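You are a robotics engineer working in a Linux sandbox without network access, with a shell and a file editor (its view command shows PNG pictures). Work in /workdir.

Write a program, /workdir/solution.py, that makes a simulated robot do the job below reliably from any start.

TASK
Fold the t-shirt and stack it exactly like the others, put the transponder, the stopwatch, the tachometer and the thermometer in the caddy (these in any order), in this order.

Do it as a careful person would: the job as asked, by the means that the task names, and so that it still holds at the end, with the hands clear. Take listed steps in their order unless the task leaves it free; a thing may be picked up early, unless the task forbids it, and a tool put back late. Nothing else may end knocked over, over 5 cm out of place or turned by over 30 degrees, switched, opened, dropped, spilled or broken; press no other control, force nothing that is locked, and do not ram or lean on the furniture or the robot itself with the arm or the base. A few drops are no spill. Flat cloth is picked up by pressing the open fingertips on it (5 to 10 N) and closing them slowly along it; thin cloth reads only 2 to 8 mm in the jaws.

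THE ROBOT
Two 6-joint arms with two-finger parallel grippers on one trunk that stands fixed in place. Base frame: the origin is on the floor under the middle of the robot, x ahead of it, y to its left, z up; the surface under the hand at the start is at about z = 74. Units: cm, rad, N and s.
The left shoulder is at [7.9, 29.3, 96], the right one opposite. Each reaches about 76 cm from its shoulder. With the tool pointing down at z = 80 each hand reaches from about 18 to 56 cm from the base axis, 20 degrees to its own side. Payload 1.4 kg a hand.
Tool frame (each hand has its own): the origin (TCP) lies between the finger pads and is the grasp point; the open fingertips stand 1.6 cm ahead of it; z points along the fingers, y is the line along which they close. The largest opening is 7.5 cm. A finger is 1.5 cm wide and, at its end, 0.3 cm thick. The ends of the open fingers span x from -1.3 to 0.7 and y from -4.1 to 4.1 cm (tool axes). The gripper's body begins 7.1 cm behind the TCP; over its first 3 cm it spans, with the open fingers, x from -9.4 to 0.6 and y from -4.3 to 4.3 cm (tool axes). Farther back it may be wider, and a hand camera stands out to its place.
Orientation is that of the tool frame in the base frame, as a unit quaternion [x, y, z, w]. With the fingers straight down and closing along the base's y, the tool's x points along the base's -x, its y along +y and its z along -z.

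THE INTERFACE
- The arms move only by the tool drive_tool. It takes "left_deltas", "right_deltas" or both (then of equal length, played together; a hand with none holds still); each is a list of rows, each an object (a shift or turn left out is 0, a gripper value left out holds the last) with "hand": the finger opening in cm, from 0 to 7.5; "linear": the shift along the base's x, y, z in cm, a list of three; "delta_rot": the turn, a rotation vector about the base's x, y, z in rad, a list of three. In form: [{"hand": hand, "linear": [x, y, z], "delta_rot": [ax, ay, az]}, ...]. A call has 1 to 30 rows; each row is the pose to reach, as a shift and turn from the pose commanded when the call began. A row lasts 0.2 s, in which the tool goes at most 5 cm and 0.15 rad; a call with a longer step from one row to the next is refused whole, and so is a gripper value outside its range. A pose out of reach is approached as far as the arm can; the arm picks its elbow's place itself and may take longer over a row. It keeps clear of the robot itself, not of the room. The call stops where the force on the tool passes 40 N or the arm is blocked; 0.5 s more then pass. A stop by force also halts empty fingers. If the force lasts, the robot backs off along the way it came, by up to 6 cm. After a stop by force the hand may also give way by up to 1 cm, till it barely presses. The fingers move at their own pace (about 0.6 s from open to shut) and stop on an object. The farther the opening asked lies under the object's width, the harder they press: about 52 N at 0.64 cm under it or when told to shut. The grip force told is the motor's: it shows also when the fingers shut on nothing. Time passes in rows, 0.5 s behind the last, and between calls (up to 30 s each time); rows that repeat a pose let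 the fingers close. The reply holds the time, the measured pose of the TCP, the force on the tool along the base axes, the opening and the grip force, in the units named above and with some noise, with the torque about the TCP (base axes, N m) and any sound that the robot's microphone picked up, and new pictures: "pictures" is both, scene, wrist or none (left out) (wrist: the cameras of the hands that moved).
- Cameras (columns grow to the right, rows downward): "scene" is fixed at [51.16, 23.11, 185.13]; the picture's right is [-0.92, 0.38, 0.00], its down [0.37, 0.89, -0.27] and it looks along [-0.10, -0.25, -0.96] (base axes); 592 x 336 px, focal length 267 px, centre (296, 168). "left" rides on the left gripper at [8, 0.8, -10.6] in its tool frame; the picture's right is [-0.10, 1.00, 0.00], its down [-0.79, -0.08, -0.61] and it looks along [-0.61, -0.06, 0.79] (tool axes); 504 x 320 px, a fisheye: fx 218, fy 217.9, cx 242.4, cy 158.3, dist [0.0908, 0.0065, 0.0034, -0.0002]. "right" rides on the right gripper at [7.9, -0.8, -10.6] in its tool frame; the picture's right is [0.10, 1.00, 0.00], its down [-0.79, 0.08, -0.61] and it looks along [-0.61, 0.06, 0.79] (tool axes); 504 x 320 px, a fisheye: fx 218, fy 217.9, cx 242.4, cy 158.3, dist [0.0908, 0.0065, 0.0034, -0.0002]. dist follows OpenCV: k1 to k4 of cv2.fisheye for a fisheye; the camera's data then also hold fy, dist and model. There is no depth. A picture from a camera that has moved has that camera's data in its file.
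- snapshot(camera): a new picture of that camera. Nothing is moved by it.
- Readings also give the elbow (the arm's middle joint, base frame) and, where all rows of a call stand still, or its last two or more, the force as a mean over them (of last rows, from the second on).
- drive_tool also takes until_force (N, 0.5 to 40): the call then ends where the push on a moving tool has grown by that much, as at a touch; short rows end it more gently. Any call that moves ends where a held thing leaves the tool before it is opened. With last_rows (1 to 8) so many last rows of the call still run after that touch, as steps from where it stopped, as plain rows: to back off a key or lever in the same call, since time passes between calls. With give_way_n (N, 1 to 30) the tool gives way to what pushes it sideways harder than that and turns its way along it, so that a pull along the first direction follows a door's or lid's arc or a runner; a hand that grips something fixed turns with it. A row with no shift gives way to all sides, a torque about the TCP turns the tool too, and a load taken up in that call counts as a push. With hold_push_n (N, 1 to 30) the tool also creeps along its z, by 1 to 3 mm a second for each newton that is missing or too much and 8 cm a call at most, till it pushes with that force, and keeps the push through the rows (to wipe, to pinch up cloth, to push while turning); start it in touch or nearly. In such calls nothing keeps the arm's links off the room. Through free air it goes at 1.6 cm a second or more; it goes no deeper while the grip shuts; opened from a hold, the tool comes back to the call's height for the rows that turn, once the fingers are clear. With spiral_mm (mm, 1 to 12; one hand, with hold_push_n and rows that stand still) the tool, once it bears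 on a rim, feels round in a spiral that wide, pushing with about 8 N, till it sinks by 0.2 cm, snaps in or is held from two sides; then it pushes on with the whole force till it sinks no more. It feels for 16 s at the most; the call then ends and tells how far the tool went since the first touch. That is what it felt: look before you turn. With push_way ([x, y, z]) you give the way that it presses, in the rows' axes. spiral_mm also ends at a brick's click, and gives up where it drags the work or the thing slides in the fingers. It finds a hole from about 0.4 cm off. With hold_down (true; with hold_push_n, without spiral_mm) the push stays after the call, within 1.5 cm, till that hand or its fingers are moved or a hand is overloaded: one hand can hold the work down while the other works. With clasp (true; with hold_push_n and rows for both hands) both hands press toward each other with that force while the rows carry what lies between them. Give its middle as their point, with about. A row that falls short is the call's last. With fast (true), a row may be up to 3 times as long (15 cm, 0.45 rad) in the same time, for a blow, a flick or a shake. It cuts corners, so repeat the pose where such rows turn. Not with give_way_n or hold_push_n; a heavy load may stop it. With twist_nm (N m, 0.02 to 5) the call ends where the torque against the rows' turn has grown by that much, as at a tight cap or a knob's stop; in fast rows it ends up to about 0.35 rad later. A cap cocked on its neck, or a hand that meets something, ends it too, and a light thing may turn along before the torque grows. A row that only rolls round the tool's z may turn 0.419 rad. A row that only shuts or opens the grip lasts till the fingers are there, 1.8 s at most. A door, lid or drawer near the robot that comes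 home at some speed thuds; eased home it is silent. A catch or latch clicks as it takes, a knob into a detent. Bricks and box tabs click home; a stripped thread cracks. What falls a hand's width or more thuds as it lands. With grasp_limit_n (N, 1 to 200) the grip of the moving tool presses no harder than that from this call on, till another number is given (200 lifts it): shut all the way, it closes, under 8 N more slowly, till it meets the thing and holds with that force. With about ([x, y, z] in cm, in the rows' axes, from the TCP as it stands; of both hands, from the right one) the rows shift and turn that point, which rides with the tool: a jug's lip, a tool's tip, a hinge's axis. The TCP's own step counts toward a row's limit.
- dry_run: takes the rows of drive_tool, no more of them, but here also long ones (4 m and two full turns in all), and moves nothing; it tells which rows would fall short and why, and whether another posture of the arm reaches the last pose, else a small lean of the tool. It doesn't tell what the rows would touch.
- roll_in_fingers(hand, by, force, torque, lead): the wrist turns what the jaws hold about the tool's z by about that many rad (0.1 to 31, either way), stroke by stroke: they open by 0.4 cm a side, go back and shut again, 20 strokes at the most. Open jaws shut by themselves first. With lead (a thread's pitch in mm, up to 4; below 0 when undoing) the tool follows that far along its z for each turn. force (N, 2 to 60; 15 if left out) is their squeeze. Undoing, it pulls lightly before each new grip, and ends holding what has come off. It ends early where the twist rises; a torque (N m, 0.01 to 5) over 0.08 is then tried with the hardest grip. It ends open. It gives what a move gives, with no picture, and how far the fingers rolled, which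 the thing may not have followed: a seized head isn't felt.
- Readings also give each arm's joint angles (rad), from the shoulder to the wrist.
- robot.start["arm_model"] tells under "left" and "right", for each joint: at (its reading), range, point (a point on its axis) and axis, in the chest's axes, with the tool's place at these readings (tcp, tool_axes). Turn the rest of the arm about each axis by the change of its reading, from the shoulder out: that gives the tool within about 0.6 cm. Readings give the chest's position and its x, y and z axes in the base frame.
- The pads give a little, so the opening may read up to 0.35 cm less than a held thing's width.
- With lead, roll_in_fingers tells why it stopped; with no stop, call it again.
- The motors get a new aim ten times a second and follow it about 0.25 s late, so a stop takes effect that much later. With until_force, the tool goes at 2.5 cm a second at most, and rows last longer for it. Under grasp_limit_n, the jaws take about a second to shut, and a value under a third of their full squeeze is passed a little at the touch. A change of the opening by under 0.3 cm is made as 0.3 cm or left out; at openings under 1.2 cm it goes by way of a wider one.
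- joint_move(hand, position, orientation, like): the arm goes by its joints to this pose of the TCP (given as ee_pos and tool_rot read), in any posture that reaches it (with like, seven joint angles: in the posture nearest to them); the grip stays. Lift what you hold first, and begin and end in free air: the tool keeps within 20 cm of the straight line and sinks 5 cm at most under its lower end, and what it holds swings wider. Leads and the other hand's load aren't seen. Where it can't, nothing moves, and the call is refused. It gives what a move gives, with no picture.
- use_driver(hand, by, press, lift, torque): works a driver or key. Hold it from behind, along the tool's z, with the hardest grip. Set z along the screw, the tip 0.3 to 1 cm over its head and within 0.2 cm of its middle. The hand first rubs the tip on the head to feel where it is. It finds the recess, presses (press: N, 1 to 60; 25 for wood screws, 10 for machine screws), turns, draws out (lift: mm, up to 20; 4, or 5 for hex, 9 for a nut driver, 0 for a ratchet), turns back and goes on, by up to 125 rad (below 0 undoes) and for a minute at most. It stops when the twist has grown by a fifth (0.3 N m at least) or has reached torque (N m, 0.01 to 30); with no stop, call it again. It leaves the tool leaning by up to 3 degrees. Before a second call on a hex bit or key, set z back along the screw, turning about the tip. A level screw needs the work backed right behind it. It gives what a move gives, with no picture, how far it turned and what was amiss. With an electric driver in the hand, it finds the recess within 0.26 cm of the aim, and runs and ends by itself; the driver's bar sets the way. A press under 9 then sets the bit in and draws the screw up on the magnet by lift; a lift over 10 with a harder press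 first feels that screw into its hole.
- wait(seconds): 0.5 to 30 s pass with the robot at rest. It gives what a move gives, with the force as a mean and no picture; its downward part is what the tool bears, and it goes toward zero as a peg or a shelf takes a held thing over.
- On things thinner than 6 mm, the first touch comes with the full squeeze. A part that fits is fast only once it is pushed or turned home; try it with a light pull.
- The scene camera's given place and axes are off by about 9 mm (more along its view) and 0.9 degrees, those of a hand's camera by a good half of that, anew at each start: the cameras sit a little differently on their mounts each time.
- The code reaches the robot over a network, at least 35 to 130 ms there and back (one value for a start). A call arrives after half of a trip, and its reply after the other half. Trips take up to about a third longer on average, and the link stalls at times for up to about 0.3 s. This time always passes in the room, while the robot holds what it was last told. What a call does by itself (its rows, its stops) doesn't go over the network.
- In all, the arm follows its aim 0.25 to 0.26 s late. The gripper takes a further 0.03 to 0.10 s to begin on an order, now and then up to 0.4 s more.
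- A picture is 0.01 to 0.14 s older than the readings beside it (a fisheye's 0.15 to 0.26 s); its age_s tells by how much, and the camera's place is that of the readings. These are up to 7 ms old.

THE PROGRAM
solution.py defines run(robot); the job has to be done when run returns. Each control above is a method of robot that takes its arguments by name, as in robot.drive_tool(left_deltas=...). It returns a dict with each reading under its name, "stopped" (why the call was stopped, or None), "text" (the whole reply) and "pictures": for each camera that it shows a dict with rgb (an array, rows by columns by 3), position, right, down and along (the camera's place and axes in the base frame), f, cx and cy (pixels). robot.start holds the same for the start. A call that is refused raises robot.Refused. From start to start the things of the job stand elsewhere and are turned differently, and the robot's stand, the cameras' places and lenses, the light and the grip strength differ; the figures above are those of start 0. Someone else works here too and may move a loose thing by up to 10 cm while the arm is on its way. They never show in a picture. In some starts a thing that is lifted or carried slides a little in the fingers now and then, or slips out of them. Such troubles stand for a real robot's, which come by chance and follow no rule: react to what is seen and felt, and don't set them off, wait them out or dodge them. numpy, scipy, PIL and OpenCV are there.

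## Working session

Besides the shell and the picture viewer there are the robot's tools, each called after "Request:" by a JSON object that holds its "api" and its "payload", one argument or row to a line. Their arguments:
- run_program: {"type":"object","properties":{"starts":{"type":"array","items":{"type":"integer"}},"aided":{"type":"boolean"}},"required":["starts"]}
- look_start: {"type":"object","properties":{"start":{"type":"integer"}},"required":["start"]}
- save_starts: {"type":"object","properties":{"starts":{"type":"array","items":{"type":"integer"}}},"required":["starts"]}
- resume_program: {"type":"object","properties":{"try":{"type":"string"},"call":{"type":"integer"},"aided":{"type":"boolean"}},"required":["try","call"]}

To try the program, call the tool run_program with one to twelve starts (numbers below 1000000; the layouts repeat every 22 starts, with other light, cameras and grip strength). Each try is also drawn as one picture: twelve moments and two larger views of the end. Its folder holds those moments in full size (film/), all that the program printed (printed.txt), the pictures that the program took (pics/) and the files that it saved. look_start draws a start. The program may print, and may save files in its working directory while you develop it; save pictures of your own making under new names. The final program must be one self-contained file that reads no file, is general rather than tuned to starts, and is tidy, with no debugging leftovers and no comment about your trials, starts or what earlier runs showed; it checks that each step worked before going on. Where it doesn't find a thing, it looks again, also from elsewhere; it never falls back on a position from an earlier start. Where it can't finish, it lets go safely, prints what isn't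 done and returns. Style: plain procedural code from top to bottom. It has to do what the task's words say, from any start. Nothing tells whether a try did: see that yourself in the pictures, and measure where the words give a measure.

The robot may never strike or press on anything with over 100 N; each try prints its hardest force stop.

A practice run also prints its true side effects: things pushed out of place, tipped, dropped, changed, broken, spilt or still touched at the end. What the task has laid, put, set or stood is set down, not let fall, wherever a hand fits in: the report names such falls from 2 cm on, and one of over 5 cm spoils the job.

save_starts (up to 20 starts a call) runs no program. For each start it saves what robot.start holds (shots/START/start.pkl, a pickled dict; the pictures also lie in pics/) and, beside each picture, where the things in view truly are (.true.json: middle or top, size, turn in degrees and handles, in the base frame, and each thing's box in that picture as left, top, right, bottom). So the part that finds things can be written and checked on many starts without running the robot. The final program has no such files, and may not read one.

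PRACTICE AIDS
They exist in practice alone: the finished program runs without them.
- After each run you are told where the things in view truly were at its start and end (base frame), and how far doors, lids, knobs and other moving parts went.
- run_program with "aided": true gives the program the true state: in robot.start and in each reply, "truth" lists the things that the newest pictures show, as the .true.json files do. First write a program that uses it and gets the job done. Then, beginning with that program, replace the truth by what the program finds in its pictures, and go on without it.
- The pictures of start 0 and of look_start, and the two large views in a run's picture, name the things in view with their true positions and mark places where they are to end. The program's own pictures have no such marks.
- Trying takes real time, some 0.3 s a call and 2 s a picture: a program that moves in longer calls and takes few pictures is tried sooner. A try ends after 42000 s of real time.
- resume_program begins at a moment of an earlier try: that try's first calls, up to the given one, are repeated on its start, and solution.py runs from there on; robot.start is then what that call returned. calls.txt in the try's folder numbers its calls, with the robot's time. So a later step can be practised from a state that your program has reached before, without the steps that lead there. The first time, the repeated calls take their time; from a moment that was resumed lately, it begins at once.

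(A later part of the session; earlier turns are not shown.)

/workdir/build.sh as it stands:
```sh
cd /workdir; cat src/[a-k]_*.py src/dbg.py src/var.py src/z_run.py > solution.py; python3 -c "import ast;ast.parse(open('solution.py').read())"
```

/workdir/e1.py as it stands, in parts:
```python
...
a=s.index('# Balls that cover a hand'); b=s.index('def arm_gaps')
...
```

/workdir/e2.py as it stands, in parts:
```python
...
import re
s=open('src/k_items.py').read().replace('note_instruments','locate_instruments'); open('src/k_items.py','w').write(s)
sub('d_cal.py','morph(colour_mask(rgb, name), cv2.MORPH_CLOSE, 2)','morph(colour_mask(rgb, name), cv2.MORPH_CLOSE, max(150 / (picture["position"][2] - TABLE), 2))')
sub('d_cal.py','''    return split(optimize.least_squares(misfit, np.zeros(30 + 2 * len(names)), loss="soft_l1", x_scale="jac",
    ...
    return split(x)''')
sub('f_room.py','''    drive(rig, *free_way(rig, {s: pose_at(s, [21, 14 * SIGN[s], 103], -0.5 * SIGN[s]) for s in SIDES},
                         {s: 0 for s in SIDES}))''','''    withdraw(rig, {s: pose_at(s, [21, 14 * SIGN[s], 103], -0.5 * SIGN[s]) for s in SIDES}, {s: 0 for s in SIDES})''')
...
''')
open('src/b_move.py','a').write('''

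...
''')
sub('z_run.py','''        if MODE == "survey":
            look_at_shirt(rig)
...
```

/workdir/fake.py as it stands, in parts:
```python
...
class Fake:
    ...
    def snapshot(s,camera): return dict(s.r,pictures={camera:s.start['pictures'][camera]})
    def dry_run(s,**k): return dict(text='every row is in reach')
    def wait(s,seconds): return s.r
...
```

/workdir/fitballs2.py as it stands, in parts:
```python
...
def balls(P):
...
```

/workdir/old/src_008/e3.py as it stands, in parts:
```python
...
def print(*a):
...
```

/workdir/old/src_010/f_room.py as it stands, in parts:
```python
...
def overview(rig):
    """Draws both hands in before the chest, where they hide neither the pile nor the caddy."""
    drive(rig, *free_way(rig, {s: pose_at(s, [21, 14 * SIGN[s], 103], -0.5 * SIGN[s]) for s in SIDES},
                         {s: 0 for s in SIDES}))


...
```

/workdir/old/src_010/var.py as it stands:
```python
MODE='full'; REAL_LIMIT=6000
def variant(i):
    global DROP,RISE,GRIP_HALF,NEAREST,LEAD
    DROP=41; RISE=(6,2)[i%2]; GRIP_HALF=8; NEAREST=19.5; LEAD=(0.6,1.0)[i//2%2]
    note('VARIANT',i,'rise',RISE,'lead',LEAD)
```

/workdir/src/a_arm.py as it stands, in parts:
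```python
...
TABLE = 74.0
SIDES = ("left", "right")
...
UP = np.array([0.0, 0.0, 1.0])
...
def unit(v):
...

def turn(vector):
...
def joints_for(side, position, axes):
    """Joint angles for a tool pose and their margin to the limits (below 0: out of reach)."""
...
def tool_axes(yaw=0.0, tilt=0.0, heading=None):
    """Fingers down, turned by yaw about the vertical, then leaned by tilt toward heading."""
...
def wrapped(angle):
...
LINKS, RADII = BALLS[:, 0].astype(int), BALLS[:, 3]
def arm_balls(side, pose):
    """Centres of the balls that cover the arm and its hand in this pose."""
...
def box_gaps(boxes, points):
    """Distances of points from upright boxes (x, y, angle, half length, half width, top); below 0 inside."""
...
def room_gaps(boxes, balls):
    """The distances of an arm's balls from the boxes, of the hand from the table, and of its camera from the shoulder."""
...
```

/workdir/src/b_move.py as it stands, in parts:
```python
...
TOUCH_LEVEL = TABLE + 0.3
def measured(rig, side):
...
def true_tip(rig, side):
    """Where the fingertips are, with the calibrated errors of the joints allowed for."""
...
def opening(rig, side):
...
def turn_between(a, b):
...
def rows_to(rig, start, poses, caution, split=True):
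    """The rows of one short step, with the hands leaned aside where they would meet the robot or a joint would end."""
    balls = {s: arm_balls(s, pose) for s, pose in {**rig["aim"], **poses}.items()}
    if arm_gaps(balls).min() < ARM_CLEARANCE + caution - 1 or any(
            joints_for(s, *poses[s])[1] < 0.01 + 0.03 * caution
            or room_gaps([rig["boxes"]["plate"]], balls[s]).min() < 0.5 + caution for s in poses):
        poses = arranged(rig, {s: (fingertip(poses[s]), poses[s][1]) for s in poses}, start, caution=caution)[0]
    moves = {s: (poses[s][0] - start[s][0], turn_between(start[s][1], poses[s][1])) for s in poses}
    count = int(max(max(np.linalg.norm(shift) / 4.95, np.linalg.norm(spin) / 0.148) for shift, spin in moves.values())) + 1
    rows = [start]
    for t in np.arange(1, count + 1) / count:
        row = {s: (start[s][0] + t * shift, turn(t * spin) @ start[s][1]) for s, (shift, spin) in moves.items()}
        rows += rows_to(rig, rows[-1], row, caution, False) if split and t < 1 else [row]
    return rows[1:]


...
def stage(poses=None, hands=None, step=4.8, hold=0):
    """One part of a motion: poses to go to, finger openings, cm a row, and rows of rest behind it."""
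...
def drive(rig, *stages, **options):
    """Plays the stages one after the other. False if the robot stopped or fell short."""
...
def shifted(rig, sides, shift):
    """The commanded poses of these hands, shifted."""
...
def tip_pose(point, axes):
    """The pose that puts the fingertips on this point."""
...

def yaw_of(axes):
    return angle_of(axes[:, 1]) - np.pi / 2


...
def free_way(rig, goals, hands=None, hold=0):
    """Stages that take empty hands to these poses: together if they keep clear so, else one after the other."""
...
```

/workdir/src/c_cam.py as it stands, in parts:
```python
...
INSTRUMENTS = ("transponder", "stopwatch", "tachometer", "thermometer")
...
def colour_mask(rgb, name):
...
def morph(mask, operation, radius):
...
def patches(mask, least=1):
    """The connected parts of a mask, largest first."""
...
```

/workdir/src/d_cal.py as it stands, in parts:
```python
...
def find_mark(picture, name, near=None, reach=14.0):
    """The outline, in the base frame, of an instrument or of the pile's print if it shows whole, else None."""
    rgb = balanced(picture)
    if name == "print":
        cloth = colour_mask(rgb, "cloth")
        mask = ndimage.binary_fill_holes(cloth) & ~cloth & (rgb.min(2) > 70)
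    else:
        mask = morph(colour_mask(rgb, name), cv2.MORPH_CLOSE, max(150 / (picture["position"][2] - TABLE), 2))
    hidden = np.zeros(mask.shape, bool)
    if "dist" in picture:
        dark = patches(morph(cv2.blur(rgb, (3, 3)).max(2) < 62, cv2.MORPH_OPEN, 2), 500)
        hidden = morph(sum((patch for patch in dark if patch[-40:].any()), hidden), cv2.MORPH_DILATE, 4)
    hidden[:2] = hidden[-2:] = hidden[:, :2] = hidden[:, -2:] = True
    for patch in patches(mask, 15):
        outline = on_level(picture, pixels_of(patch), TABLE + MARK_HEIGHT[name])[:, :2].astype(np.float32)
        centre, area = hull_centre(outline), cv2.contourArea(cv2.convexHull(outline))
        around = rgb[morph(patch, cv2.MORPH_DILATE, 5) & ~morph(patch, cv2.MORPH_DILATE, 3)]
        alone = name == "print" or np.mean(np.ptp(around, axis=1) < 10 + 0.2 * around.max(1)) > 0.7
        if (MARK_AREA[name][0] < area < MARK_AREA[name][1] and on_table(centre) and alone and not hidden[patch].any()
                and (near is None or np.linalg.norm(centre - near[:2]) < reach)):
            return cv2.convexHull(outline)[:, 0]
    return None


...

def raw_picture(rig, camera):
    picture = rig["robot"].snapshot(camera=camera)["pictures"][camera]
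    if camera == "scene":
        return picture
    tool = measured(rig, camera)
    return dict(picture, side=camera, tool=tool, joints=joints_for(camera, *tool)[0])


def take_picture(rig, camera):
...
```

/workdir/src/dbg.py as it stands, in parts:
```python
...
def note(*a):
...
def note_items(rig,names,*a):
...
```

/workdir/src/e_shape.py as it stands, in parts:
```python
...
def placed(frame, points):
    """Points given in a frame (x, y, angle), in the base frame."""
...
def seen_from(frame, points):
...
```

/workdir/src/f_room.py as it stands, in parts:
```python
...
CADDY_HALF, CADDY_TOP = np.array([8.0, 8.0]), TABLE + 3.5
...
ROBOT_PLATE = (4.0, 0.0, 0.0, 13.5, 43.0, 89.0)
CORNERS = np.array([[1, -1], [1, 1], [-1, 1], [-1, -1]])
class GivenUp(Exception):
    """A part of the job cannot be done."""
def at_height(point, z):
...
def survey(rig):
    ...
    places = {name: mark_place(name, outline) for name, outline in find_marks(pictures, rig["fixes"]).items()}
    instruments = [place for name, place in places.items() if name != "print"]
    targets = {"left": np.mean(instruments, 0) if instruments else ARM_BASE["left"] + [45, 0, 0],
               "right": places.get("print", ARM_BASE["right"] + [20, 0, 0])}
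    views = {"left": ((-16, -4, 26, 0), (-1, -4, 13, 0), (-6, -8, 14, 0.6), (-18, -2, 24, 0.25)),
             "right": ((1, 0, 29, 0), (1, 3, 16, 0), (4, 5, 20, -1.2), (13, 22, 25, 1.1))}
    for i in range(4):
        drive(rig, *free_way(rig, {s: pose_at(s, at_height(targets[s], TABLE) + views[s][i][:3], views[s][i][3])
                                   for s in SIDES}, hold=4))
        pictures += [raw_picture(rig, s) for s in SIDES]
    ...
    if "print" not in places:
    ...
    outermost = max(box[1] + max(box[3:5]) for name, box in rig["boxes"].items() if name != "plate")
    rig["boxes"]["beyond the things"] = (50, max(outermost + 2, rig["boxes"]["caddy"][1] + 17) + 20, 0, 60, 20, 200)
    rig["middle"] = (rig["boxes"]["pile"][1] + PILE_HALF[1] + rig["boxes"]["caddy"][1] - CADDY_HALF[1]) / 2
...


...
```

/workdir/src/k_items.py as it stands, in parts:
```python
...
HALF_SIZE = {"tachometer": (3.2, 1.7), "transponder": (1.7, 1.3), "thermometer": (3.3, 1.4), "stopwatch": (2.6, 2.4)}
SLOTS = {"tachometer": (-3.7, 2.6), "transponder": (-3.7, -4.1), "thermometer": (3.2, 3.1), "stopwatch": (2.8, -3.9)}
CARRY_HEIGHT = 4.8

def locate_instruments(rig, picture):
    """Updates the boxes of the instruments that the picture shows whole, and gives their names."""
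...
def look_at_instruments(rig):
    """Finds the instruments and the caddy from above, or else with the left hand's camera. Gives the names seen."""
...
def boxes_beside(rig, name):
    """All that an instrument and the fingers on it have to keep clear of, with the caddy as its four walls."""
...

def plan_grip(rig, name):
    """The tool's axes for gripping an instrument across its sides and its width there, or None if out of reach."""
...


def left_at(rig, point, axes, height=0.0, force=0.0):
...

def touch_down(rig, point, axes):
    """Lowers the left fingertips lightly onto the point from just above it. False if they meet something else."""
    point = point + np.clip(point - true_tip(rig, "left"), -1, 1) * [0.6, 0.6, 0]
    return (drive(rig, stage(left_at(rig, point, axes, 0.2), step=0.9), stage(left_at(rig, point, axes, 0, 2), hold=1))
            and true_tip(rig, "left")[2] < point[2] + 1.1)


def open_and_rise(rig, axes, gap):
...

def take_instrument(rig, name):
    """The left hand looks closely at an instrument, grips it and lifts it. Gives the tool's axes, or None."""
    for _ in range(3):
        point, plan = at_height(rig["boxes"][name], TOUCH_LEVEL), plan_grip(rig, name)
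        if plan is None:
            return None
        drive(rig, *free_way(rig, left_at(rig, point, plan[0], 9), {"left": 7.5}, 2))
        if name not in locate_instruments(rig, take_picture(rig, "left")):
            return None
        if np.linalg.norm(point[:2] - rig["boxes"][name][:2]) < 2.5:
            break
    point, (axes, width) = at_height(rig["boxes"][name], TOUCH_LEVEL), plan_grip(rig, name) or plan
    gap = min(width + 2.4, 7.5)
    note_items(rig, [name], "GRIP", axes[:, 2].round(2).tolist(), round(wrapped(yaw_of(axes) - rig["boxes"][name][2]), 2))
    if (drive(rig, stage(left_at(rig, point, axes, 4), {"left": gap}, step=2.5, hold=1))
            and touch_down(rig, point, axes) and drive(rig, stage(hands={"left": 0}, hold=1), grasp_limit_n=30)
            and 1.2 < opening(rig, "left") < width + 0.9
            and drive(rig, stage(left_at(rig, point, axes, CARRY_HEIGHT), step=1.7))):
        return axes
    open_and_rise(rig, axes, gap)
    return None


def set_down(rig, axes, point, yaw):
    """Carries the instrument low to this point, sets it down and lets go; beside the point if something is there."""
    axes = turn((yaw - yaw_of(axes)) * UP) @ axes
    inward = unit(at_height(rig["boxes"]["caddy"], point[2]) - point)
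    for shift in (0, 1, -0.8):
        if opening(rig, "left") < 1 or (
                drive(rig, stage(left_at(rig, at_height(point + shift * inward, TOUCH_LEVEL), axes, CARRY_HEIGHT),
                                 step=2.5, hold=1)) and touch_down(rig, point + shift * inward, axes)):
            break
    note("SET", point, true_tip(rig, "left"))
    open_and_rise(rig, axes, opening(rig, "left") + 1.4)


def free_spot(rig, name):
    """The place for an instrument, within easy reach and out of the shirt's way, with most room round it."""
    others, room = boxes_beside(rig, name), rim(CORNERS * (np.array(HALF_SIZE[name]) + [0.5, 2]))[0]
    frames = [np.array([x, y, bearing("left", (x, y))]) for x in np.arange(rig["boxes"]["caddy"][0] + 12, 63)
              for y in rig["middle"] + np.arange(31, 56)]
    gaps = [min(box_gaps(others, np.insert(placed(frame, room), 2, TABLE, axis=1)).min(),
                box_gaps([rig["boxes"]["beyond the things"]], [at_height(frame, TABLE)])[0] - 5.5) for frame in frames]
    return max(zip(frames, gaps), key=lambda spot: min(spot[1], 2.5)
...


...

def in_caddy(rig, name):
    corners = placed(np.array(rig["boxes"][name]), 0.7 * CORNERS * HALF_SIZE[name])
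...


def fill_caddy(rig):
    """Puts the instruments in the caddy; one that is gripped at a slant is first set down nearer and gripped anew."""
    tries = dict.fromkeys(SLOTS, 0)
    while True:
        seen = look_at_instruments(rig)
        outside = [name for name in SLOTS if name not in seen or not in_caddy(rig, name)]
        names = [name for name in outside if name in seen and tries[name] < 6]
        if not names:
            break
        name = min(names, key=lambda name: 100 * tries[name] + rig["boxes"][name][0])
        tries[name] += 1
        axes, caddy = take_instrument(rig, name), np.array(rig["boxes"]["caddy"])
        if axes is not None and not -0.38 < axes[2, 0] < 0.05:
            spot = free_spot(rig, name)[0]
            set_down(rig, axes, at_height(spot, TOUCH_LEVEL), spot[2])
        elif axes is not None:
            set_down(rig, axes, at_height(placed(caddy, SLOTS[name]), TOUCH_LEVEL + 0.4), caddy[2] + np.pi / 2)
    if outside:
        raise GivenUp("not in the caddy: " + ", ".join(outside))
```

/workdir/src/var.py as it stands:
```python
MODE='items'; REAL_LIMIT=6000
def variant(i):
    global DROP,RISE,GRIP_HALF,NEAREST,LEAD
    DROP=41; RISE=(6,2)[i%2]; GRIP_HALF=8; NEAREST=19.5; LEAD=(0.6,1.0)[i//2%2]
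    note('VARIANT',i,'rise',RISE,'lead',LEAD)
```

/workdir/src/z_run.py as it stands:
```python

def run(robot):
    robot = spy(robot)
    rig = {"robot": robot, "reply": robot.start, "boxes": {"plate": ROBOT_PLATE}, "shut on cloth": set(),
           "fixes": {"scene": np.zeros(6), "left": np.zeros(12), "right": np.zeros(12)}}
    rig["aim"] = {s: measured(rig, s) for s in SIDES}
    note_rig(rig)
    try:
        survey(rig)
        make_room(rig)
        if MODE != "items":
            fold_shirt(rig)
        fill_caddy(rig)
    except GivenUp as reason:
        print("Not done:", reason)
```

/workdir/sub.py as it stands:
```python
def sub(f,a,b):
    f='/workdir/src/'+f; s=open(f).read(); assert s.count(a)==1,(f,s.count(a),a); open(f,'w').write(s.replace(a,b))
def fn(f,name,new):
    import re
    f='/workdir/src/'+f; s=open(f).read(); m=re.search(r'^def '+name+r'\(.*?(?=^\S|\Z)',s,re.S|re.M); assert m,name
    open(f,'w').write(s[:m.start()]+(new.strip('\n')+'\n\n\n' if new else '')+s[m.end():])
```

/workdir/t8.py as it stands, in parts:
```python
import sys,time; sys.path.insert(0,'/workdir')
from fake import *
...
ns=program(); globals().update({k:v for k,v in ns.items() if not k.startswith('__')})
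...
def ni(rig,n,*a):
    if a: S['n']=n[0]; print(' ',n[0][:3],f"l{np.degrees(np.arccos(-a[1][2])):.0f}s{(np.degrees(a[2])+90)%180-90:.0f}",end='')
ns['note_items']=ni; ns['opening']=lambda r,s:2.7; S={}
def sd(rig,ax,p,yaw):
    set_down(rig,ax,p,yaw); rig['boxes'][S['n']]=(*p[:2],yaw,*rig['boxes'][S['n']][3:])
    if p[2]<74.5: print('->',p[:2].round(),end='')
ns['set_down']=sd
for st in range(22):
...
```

```bash
cd /workdir; cat > /tmp/p1.py <<'E'
import sys; sys.path.insert(0,'/workdir')
from sub import *
fn('d_cal.py','raw_picture','''
def settle(rig, side):
    """Waits till the soft arm has stopped swinging."""
    for _ in range(6):
        position, axes = measured(rig, side)
        rig["reply"] = rig["robot"].wait(seconds=0.5)
        now = measured(rig, side)
        if np.linalg.norm(now[0] - position) < 0.1 and np.linalg.norm(turn_between(axes, now[1])) < 0.006:
            return


def raw_picture(rig, camera):
    if camera == "scene":
        return rig["robot"].snapshot(camera=camera)["pictures"][camera]
    settle(rig, camera)
    picture, tool = rig["robot"].snapshot(camera=camera)["pictures"][camera], measured(rig, camera)
    return dict(picture, side=camera, tool=tool, joints=joints_for(camera, *tool)[0])
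''')
sub('f_room.py','for s in SIDES}, hold=4))','for s in SIDES}))')
sub('f_room.py','''rig["boxes"]["beyond the things"] = (50,''','''rig["boxes"]["bound"] = (50,''')
sub('b_move.py','''    count = int(max(max(np.linalg.norm(shift) / 4.95, np.linalg.norm(spin) / 0.148) for shift, spin in moves.values())) + 1
''','''    pace = np.clip(min((box_gaps([rig["boxes"]["bound"]], balls[s]) - RADII).min() for s in poses) / 5, 0.3, 1)
    count = int(max(max(np.linalg.norm(shift) / 4.95, np.linalg.norm(spin) / 0.148)
                    for shift, spin in moves.values()) / pace) + 1
''')
sub('b_move.py','''or room_gaps([rig["boxes"]["plate"]], balls[s]).min() < 0.5 + caution for s in poses):''','''or room_gaps([rig["boxes"]["plate"]], balls[s]).min() < 0.5 + caution
            or room_gaps([rig["boxes"]["bound"]], balls[s]).min() < -0.5 for s in poses):''')
sub('z_run.py','''"boxes": {"plate": ROBOT_PLATE}, "shut on cloth": set(),''','''"boxes": {"plate": ROBOT_PLATE, "bound": (0, 300, 0, 1, 1, 0)},
           "shut on cloth": set(), "failed grips": [],''')
sub('k_items.py','''SLOTS = {"tachometer": (-3.7, 2.6), "transponder": (-3.7, -4.1), "thermometer": (3.2, 3.1), "stopwatch": (2.8, -3.9)}
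CARRY_HEIGHT = 4.8''','''SLOTS = {"tachometer": (-3.2, 2.8), "stopwatch": (-2.6, -3.6), "thermometer": (3.2, 2.0), "transponder": (3.6, -4.1)}
CARRY_HEIGHT = 4.6''')
fn('k_items.py','plan_grip','''
def hand_corners(pose, gap):
    """The two fingertips and the corners of the gripper's body at this opening."""
    half = [(-0.3, gap / 2 + 0.35, 1.6), (0, gap / 2 + 2.7, -6.4), (-8, gap / 2 + 2.7, -6.4), (-9.4, 4.3, -7.1),
            (-9.4, 4.3, -10.1)]
    return pose[0] + np.array([(x, sign * y, z) for x, y, z in half for sign in (1, -1)]) @ pose[1].T


def plan_grip(rig, name):
    """How to grip an instrument: the fingertips' point, the tool's axes, their tilt aside, and the opening; or None."""
    box, others, best = rig["boxes"][name], boxes_beside(rig, name), (np.inf, None)
    for tilt, spare, quarter, skew, lean in itertools.product((0, 0.2, -0.2, 0.35, -0.35), (2.4, 1.5), range(4),
                                                              0.18 * np.arange(-3, 4), 0.12 * np.arange(-2, 7)):
        width = 2 * box[4 - quarter % 2]
        gap = min(width + spare, 7.5)
        cost = ((1 if name == "stopwatch" else 5) * skew ** 2 + 2 * (lean - 0.05) ** 2 - 2 * min(lean, 0) + 3 * abs(tilt)
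                + 0.1 * width + 2 * max(width - 4.8, 0) + 0.6 * (2.4 - spare))
        point = at_height(box, TOUCH_LEVEL + abs(tilt) * gap / 2)
        pose = tip_pose(point, tool_axes(box[2] + quarter * np.pi / 2 + skew, lean) @ turn([tilt, 0, 0]))
        q, margin = joints_for("left", *pose)
        if margin > 0.1 and cost < best[0]:
            corners = hand_corners(pose, gap)
            cost += (0.03 * q[5] ** 2 + failed_before(rig, pose)
                     + 2 * (np.maximum(1.2 - box_gaps(others, corners), 0) ** 2).sum()
                     + 9 * max(0.6 - box_gaps([rig["boxes"]["bound"]], corners).min(), 0)
                     + (np.maximum(0.3 - room_gaps(others, arm_balls("left", pose)), 0) ** 2).sum())
            best = min(best, (cost, (point, pose[1], tilt, gap)), key=lambda option: option[0])
    return best[1]
''')
sub('b_move.py','''def yaw_of(axes):''','''def failed_before(rig, pose):
    """How many of the grips that have failed were made in about this pose."""
    return sum(np.linalg.norm(position - pose[0]) < 2.5 and np.linalg.norm(turn_between(axes, pose[1])) < 0.3
               for position, axes in rig["failed grips"])


def yaw_of(axes):''')
fn('k_items.py','touch_down','''
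def touch_down(rig, point, axes):
    """Lowers the left fingertips lightly onto the point from just above it. False if they meet something else."""
    point = point + np.clip(point - true_tip(rig, "left"), -1, 1) * [0.6, 0.6, 0]
    return (drive(rig, stage(left_at(rig, point, axes, 0.2), step=0.9), stage(left_at(rig, point, axes, 0, 2), hold=1))
            and true_tip(rig, "left")[2] < point[2] + 1)
''')
fn('k_items.py','take_instrument','''
def take_instrument(rig, name):
    """The left hand looks closely at an instrument, grips it and lifts it. Gives axes that hold it level, or None."""
    seen = False
    for distance in (9, 13, 9):
        plan = plan_grip(rig, name)
        if plan is None:
            return None
        point, axes, _, gap = plan
        above = point - distance * axes[:, 2]
        above[1] -= max(2.5 - box_gaps([rig["boxes"]["bound"]], hand_corners(tip_pose(above, axes), 7.5)).min(), 0)
        drive(rig, *free_way(rig, left_at(rig, above, axes), {"left": 7.5}))
        seen = name in locate_instruments(rig, take_picture(rig, "left"))
        if seen and np.linalg.norm(point[:2] - rig["boxes"][name][:2]) < 2.5:
            break
    point, axes, tilt, gap = plan_grip(rig, name) or plan
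    note_items(rig, [name], "GRIP", seen, axes[:, 2].round(2).tolist(), round(wrapped(yaw_of(axes) - rig["boxes"][name][2]), 2), tilt)
    if not seen and not failed_before(rig, tip_pose(point, axes)):
        rig["failed grips"].append(tip_pose(point, axes))
        return None
    if (drive(rig, stage(hands={"left": gap}), stage(left_at(rig, point, axes, 4), step=2, hold=1))
            and touch_down(rig, point, axes) and drive(rig, stage(hands={"left": 0}, hold=1), grasp_limit_n=30)
            and 1.2 < opening(rig, "left") < gap - 0.7
            and drive(rig, stage(left_at(rig, at_height(point, TOUCH_LEVEL), axes, CARRY_HEIGHT), step=1.7))):
        return axes @ turn([-tilt, 0, 0])
    rig["failed grips"].append(tip_pose(point, axes))
    open_and_rise(rig, axes, gap)
    return None
''')
fn('k_items.py','set_down','''
def set_down(rig, axes, point, yaw):
    """Carries the instrument low to this point, sets it down and lets go; beside the point if something is there."""
    start, spin = true_tip(rig, "left"), wrapped(yaw - yaw_of(axes) - 1) + 1
    start[1] -= max(11 - box_gaps([rig["boxes"]["bound"]], [start])[0], 0)
    inward, axes = unit(at_height(rig["boxes"]["caddy"], point[2]) - point), turn(spin * UP) @ axes
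    stages = [stage(shifted(rig, ["left"], start - true_tip(rig, "left")), step=2)]
    if box_gaps([rig["boxes"]["caddy"]], [point])[0] < 0:
        stages.append(stage(left_at(rig, at_height(point + 12 * unit(start - point), CADDY_TOP + 3.3), axes), step=2.5))
    for shift in (0, 1, -0.8):
        stages.append(stage(left_at(rig, point + shift * inward, axes, CARRY_HEIGHT + 0.8 * (len(stages) > 1)), step=2.5, hold=1))
        if (drive(rig, *stages) and touch_down(rig, point + shift * inward, axes)) or opening(rig, "left") < 1.2:
            break
        stages = []
    note("SET", point, true_tip(rig, "left"))
    reached = true_tip(rig, "left")
    open_and_rise(rig, axes, opening(rig, "left") + 1.4)
    return reached
''')
sub('k_items.py','rig["boxes"]["beyond the things"]], [at_height(frame, TABLE)])[0] - 5.5)','rig["boxes"]["bound"]], [at_height(frame, TABLE)])[0] - 6.5)')
fn('k_items.py','in_caddy','''
def overhang(rig, name):
    """How far an instrument reaches out over the caddy's floor; below 0 it lies inside."""
    ends = placed(np.array(rig["boxes"][name]), CORNERS * [HALF_SIZE[name][0] + 0.7 * (name == "thermometer"), 0.5])
    return np.abs(seen_from(np.array(rig["boxes"]["caddy"]), ends)).max() - CADDY_HALF[0]
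''')
fn('k_items.py','fill_caddy','''
def fill_caddy(rig):
    """Puts the instruments in the caddy; one that is gripped at a slant is first set down nearer and gripped anew."""
    tries, drifts, last = dict.fromkeys(SLOTS, 0), [np.zeros(2)], {}
    while True:
        seen = look_at_instruments(rig)
        drifts += [rig["boxes"][name][:2] - place[:2] for name, place in last.items()
                   if name in seen and np.linalg.norm(rig["boxes"][name][:2] - place[:2]) < 2.5] * 2
        outside = [name for name in SLOTS if name not in seen or overhang(rig, name) > 0.15 * tries[name] - 0.15]
        names, last = [name for name in outside if name in seen and tries[name] < 7], {}
        if not names:
            break
        name = min(names, key=lambda name: 100 * tries[name] + rig["boxes"][name][0])
        tries[name] += 1
        axes, caddy = take_instrument(rig, name), np.array(rig["boxes"]["caddy"])
        if axes is not None and not -0.38 < axes[2, 0] < 0.05:
            spot = free_spot(rig, name)[0]
            set_down(rig, axes, at_height(spot, TOUCH_LEVEL), spot[2])
        elif axes is not None:
            slot = at_height(placed(caddy, SLOTS[name]) - np.mean(drifts, 0), TOUCH_LEVEL + 0.4)
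            last = {name: set_down(rig, axes, slot, caddy[2] + np.pi / 2)}
    if outside:
        raise GivenUp("not in the caddy: " + ", ".join(outside))
''')
E
python3 /tmp/p1.py; sed -i "s/beyond the things/bound/g" fake.py t8.py t6.py; cat replay.py; cat z9.py
```

```text
# replays a log's replies to the program (pictures and readings), for checking perception offline
import sys; sys.path.insert(0,'/workdir')
from rd import *
class End(Exception): pass
class Replay:
    Refused=End
    def __init__(s,L): s.L=L; s.i=0; s.start=L[0]
    def nxt(s,**k):
        s.i+=1
        if s.i>=len(s.L): raise End
        return s.L[s.i]
    drive_tool=snapshot=wait=nxt
def program():
    ns={}; exec(compile(open('/workdir/solution.py').read(),'sol','exec'),ns); ns['note']=lambda *a:None; ns['note_survey']=lambda r:None; ns['variant'](0); return ns
def new_rig(ns,robot):
    rig={"robot": robot, "reply": robot.start, "boxes": {"plate": ns['ROBOT_PLATE']}, "shut on cloth": set(),"fixes": {"scene": np.zeros(6), "left": np.zeros(12), "right": np.zeros(12)}}
    rig['aim']={s:ns['measured'](rig,s) for s in ns['SIDES']}; return rig
def surveyed(ns,L):
    rig=new_rig(ns,Replay(L)); pics=[]; rp=ns['raw_picture']
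    ns['raw_picture']=lambda r,c:(pics.append(rp(r,c)),pics[-1])[1]
    try: ns['survey'](rig)
    except (End,ns['GivenUp']) as e: print('ended',e)
    ns['raw_picture']=rp; return rig,pics
from view6 import *
D=pickle.load(open('v/items.pkl','rb')); ims=[]; seen=set(); tot=0;bad=0
for st,n,who,p,T in D:
    for name in INSTRUMENTS:
        if name not in T: continue
        c=np.array(T[name]['centre']); px=project(p,c); h,w=p['rgb'].shape[:2]
        if 'side' in p and not(150<px[0]<340 and 45<px[1]<125): continue
        key=(st,name,'side' in p,tuple((c/3).round()))
        if key in seen: continue
        seen.add(key); o=find_mark(p,name); tot+=1
        if o is None or max(box_round(o,0)[3:5])<HALF_SIZE[name][0]-0.7 or np.linalg.norm(hull_centre(o)-c[:2])>1.7:
            bad+=1; k=0.9 if 'side' in p else 0.3; G=px+k*np.stack(np.meshgrid(np.arange(-55,55),np.arange(-55,55)),-1)
            im=np.clip(sample(balanced(p),G)[...,::-1]*1.4,0,255).astype(np.uint8).copy(); m=sample(colour_mask(balanced(p),name).astype(np.float32),G)
            cv2.putText(im,f"{st}:{n}{'X' if o is None else ''}",(2,12),0,0.4,(255,0,255)); ims.append(np.hstack([im,np.dstack([m*255]*3).astype(np.uint8)]))
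print(tot,bad); sheet(ims[:32],8)
```

```bash
cd /workdir; cat > /tmp/p2.py <<'E'
import sys; sys.path.insert(0,'/workdir')
from sub import *
fn('k_items.py','set_down','''
def set_down(rig, axes, point, yaw):
    """Carries the instrument low to this point, sets it down and lets go; beside the point if something is there.

    Gives where the fingertips came down."""
    start, caddy, axes = true_tip(rig, "left"), rig["boxes"]["caddy"], turn((yaw - yaw_of(axes)) * UP) @ axes
    inward, height = unit(at_height(caddy, point[2]) - point), CARRY_HEIGHT
    stages = [stage(shifted(rig, ["left"], [0, min(box_gaps([rig["boxes"]["bound"]], [start])[0] - 11, 0), 0]), step=2)]
    if box_gaps([caddy], [point])[0] < 0:
        height += 0.7
        stages.append(stage(left_at(rig, at_height(point + 12 * unit(start - point), CADDY_TOP + 3.3), axes), step=2.5))
    for place in point + np.outer([0, 1, -0.8], inward):
        if (drive(rig, *stages, stage(left_at(rig, place, axes, height), step=2.5, hold=1))
                and touch_down(rig, place, axes) or opening(rig, "left") < 1.2):
            break
        stages = []
    note("SET", point, true_tip(rig, "left"))
    reached = true_tip(rig, "left")
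    open_and_rise(rig, axes, opening(rig, "left") + 1.4)
    return reached
''')
sub('k_items.py','''{"tachometer": (-3.2, 2.8), "stopwatch": (-2.6, -3.6), "thermometer": (3.2, 2.0), "transponder": (3.6, -4.1)}''','''{"transponder": (3.6, -4.1), "thermometer": (3.2, 2.0), "stopwatch": (-2.6, -3.6), "tachometer": (-3.2, 2.8)}''')
sub('k_items.py','key=lambda name: 100 * tries[name] + rig["boxes"][name][0])','key=tries.get)')
sub('d_cal.py','''cv2.MORPH_DILATE, 4)
''','''cv2.MORPH_DILATE, 4)
        hidden[:118] = False
''')
sub('d_cal.py','''        around = rgb[morph(patch, cv2.MORPH_DILATE, 5) & ~morph(patch, cv2.MORPH_DILATE, 3)]
        alone = name == "print" or np.mean(np.ptp(around, axis=1) < 10 + 0.2 * around.max(1)) > 0.7
''','''        around = morph(patch, cv2.MORPH_DILATE, 5) & ~morph(patch, cv2.MORPH_DILATE, 3)
        alone = name == "print" or background[around].mean() > 0.7
''')
sub('d_cal.py','''    for patch in patches(mask, 15):
''','''    background = np.any([np.ptp(rgb, axis=2) < 10 + 0.2 * rgb.max(2)]
                        + [colour_mask(rgb, other) for other in INSTRUMENTS if other != name], axis=0)
    for patch in patches(mask, 15):
''')
s=open('/workdir/replay.py').read().replace('''{"plate": ns['ROBOT_PLATE']}, "shut on cloth": set(),''','''{"plate": ns['ROBOT_PLATE'],"bound":(0,300,0,1,1,0)}, "shut on cloth": set(),"failed grips":[],''').replace("    drive_tool=snapshot=wait=nxt\n","    drive_tool=snapshot=wait=nxt\n    def dry_run(s,**k): return dict(text='every row')\n"); open('/workdir/replay.py','w').write(s)
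s=open('/workdir/t8.py').read().replace("np.arccos(-a[1][2])):.0f}s{(np.degrees(a[2])+90)%180-90:.0f}","np.arccos(-a[2][2])):.0f}s{(np.degrees(a[3])+90)%180-90:.0f}t{a[4]}").replace("    if p[2]<74.5: print('->',p[:2].round(),end='')","    if p[2]<74.5: print('->',p[:2].round(),end='')\n    return p"); open('/workdir/t8.py','w').write(s)
E
python3 /tmp/p2.py; sh build.sh; timeout 500 python3 t8.py 2>&1 | cut -c1-250
```

```text
0  the l27s10t0-> [51. 50.]  tra l0s-0t0-> [40. 50.] |  tra l0s0t0  the l8s0t0  sto l0s0t0  tac l0s0t0 sim 119.4 6
1  the l20s0t0-> [43. 39.] |  tra l0s0t0  the l0s0t0  sto l0s-0t0  tac l0s0t0 sim 103.4 4
2  the l20s0t0-> [51. 49.] |  tra l0s0t0  the l8s0t0  sto l0s0t0  tac l0s0t0 sim 100.8 4
3  the l0s-0t0-> [44. 51.]  tra l0s0t0-> [44. 37.] |  tra l0s0t0  the l0s0t0  sto l14s0t0  tac l0s0t0 sim 122.2 5
4  tra l27s-10t0-> [57. 27.] |  tra l8s0t0  the l0s0t0  sto l8s0t0  tac l0s0t0 sim 100.0 4
5  the l14s0t0-> [50. 42.]  tra l0s-0t0-> [56. 50.] |  tra l14s0t0  the l0s0t0  sto l20s-0t0  tac l0s0t0 sim 120.8 5
6  the l0s0t0-> [43. 37.]  tra l0s-0t0-> [50. 43.] |  tra l0s0t0  the l0s0t0  sto l0s0t0  tac l20s0t0 sim 117.6 6
7  the l0s-0t0-> [42. 54.]  tra l0s0t0-> [42. 44.] |  tra l0s0t0  the l0s0t0  sto l0s0t0  tac l0s0t0 sim 119.6 6
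8  the l14s-1t0.2-> [55. 30.]  tra l0s0t0-> [56. 38.] |  tra l8s0t0  the l8s0t0  sto l0s0t0  tac l0s0t0 sim 120.6 5
9  the l20s0t0-> [55. 40.] |  tra l0s-0t0  the l8s0t0  sto l0s-10t0  tac l0s0t0 sim 105.8 4
10  the l0s0t0-> [52. 45.]  tra l0s0t0-> [40. 59.] |  tra l0s0t0  the l8s0t0  sto l0s0t0  tac l36s17t-0.2-> [53. 46.]  tac l8s0t0 sim 138.0 6
11  tra l0s0t0-> [51. 28.]  the l14s0t0-> [55. 36.] |  tra l0s0t0  the l8s0t0  sto l34s0t0-> [55. 28.]  tac l0s0t0  sto l8s0t0 sim 139.2 7
12  the l0s0t0-> [54. 34.]  tra l0s-0t0-> [53. 42.] |  tra l8s0t0  the l0s0t0  sto l0s0t0  tac l20s-0t-0.35 sim 122.2 5
13  the l0s0t0-> [50. 28.]  tra l0s0t0-> [41. 28.] |  tra l0s0t0  the l0s0t0  sto l0s0t0  tac l27s0t0-> [55. 28.]  tac l8s0t0 sim 135.6 5
14  tra l8s0t0-> [44. 27.]  the l11s0t-0.2-> [59. 27.] |  tra l0s0t0  the l14s0t0  sto l0s-0t0  tac l0s0t0 sim 120.0 4
15  the l0s0t0-> [55. 32.] |  tra l0s0t0  the l8s0t0  sto l0s-0t0  tac l14s0t0 sim 101.6 4
16  the l0s0t0-> [52. 42.] |  tra l0s0t0  the l0s0t0  sto l20s-10t0  tac l0s-0t0 sim 104.4 4
17  the l8s0t0-> [45. 48.]  tra l0s0t0-> [46. 29.] |  tra l0s0t0  the l0s0t0  sto l0s0t0  tac l8s0t0 sim 120.0 4
18  the l27s0t0-> [53. 39.]  tra l0s0t0-> [44. 39.] |  tra l0s0t0  the l0s0t0  sto l0s0t0  tac l27s0t0-> [55. 39.]  tac l8s0t0 sim 139.4 5
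19 |  tra l0s0t0  the l14s0t0  sto l0s0t0  tac l14s0t0 sim 83.4 3
20  the l0s0t0-> [54. 27.] |  tra l0s0t0  the l0s0t0  sto l20s0t0.35  tac l0s0t0 sim 103.2 3
21  the l34s0t0-> [45. 43.] |  tra l0s0t0  the l0s0t0  sto l8s10t0  tac l0s0t0 sim 106.8 4
```

```bash
cd /workdir; sh build.sh; grep -n "MODE" solution.py
```

```text
1481:MODE='items'; REAL_LIMIT=6000
1497:        if MODE != "items":
```

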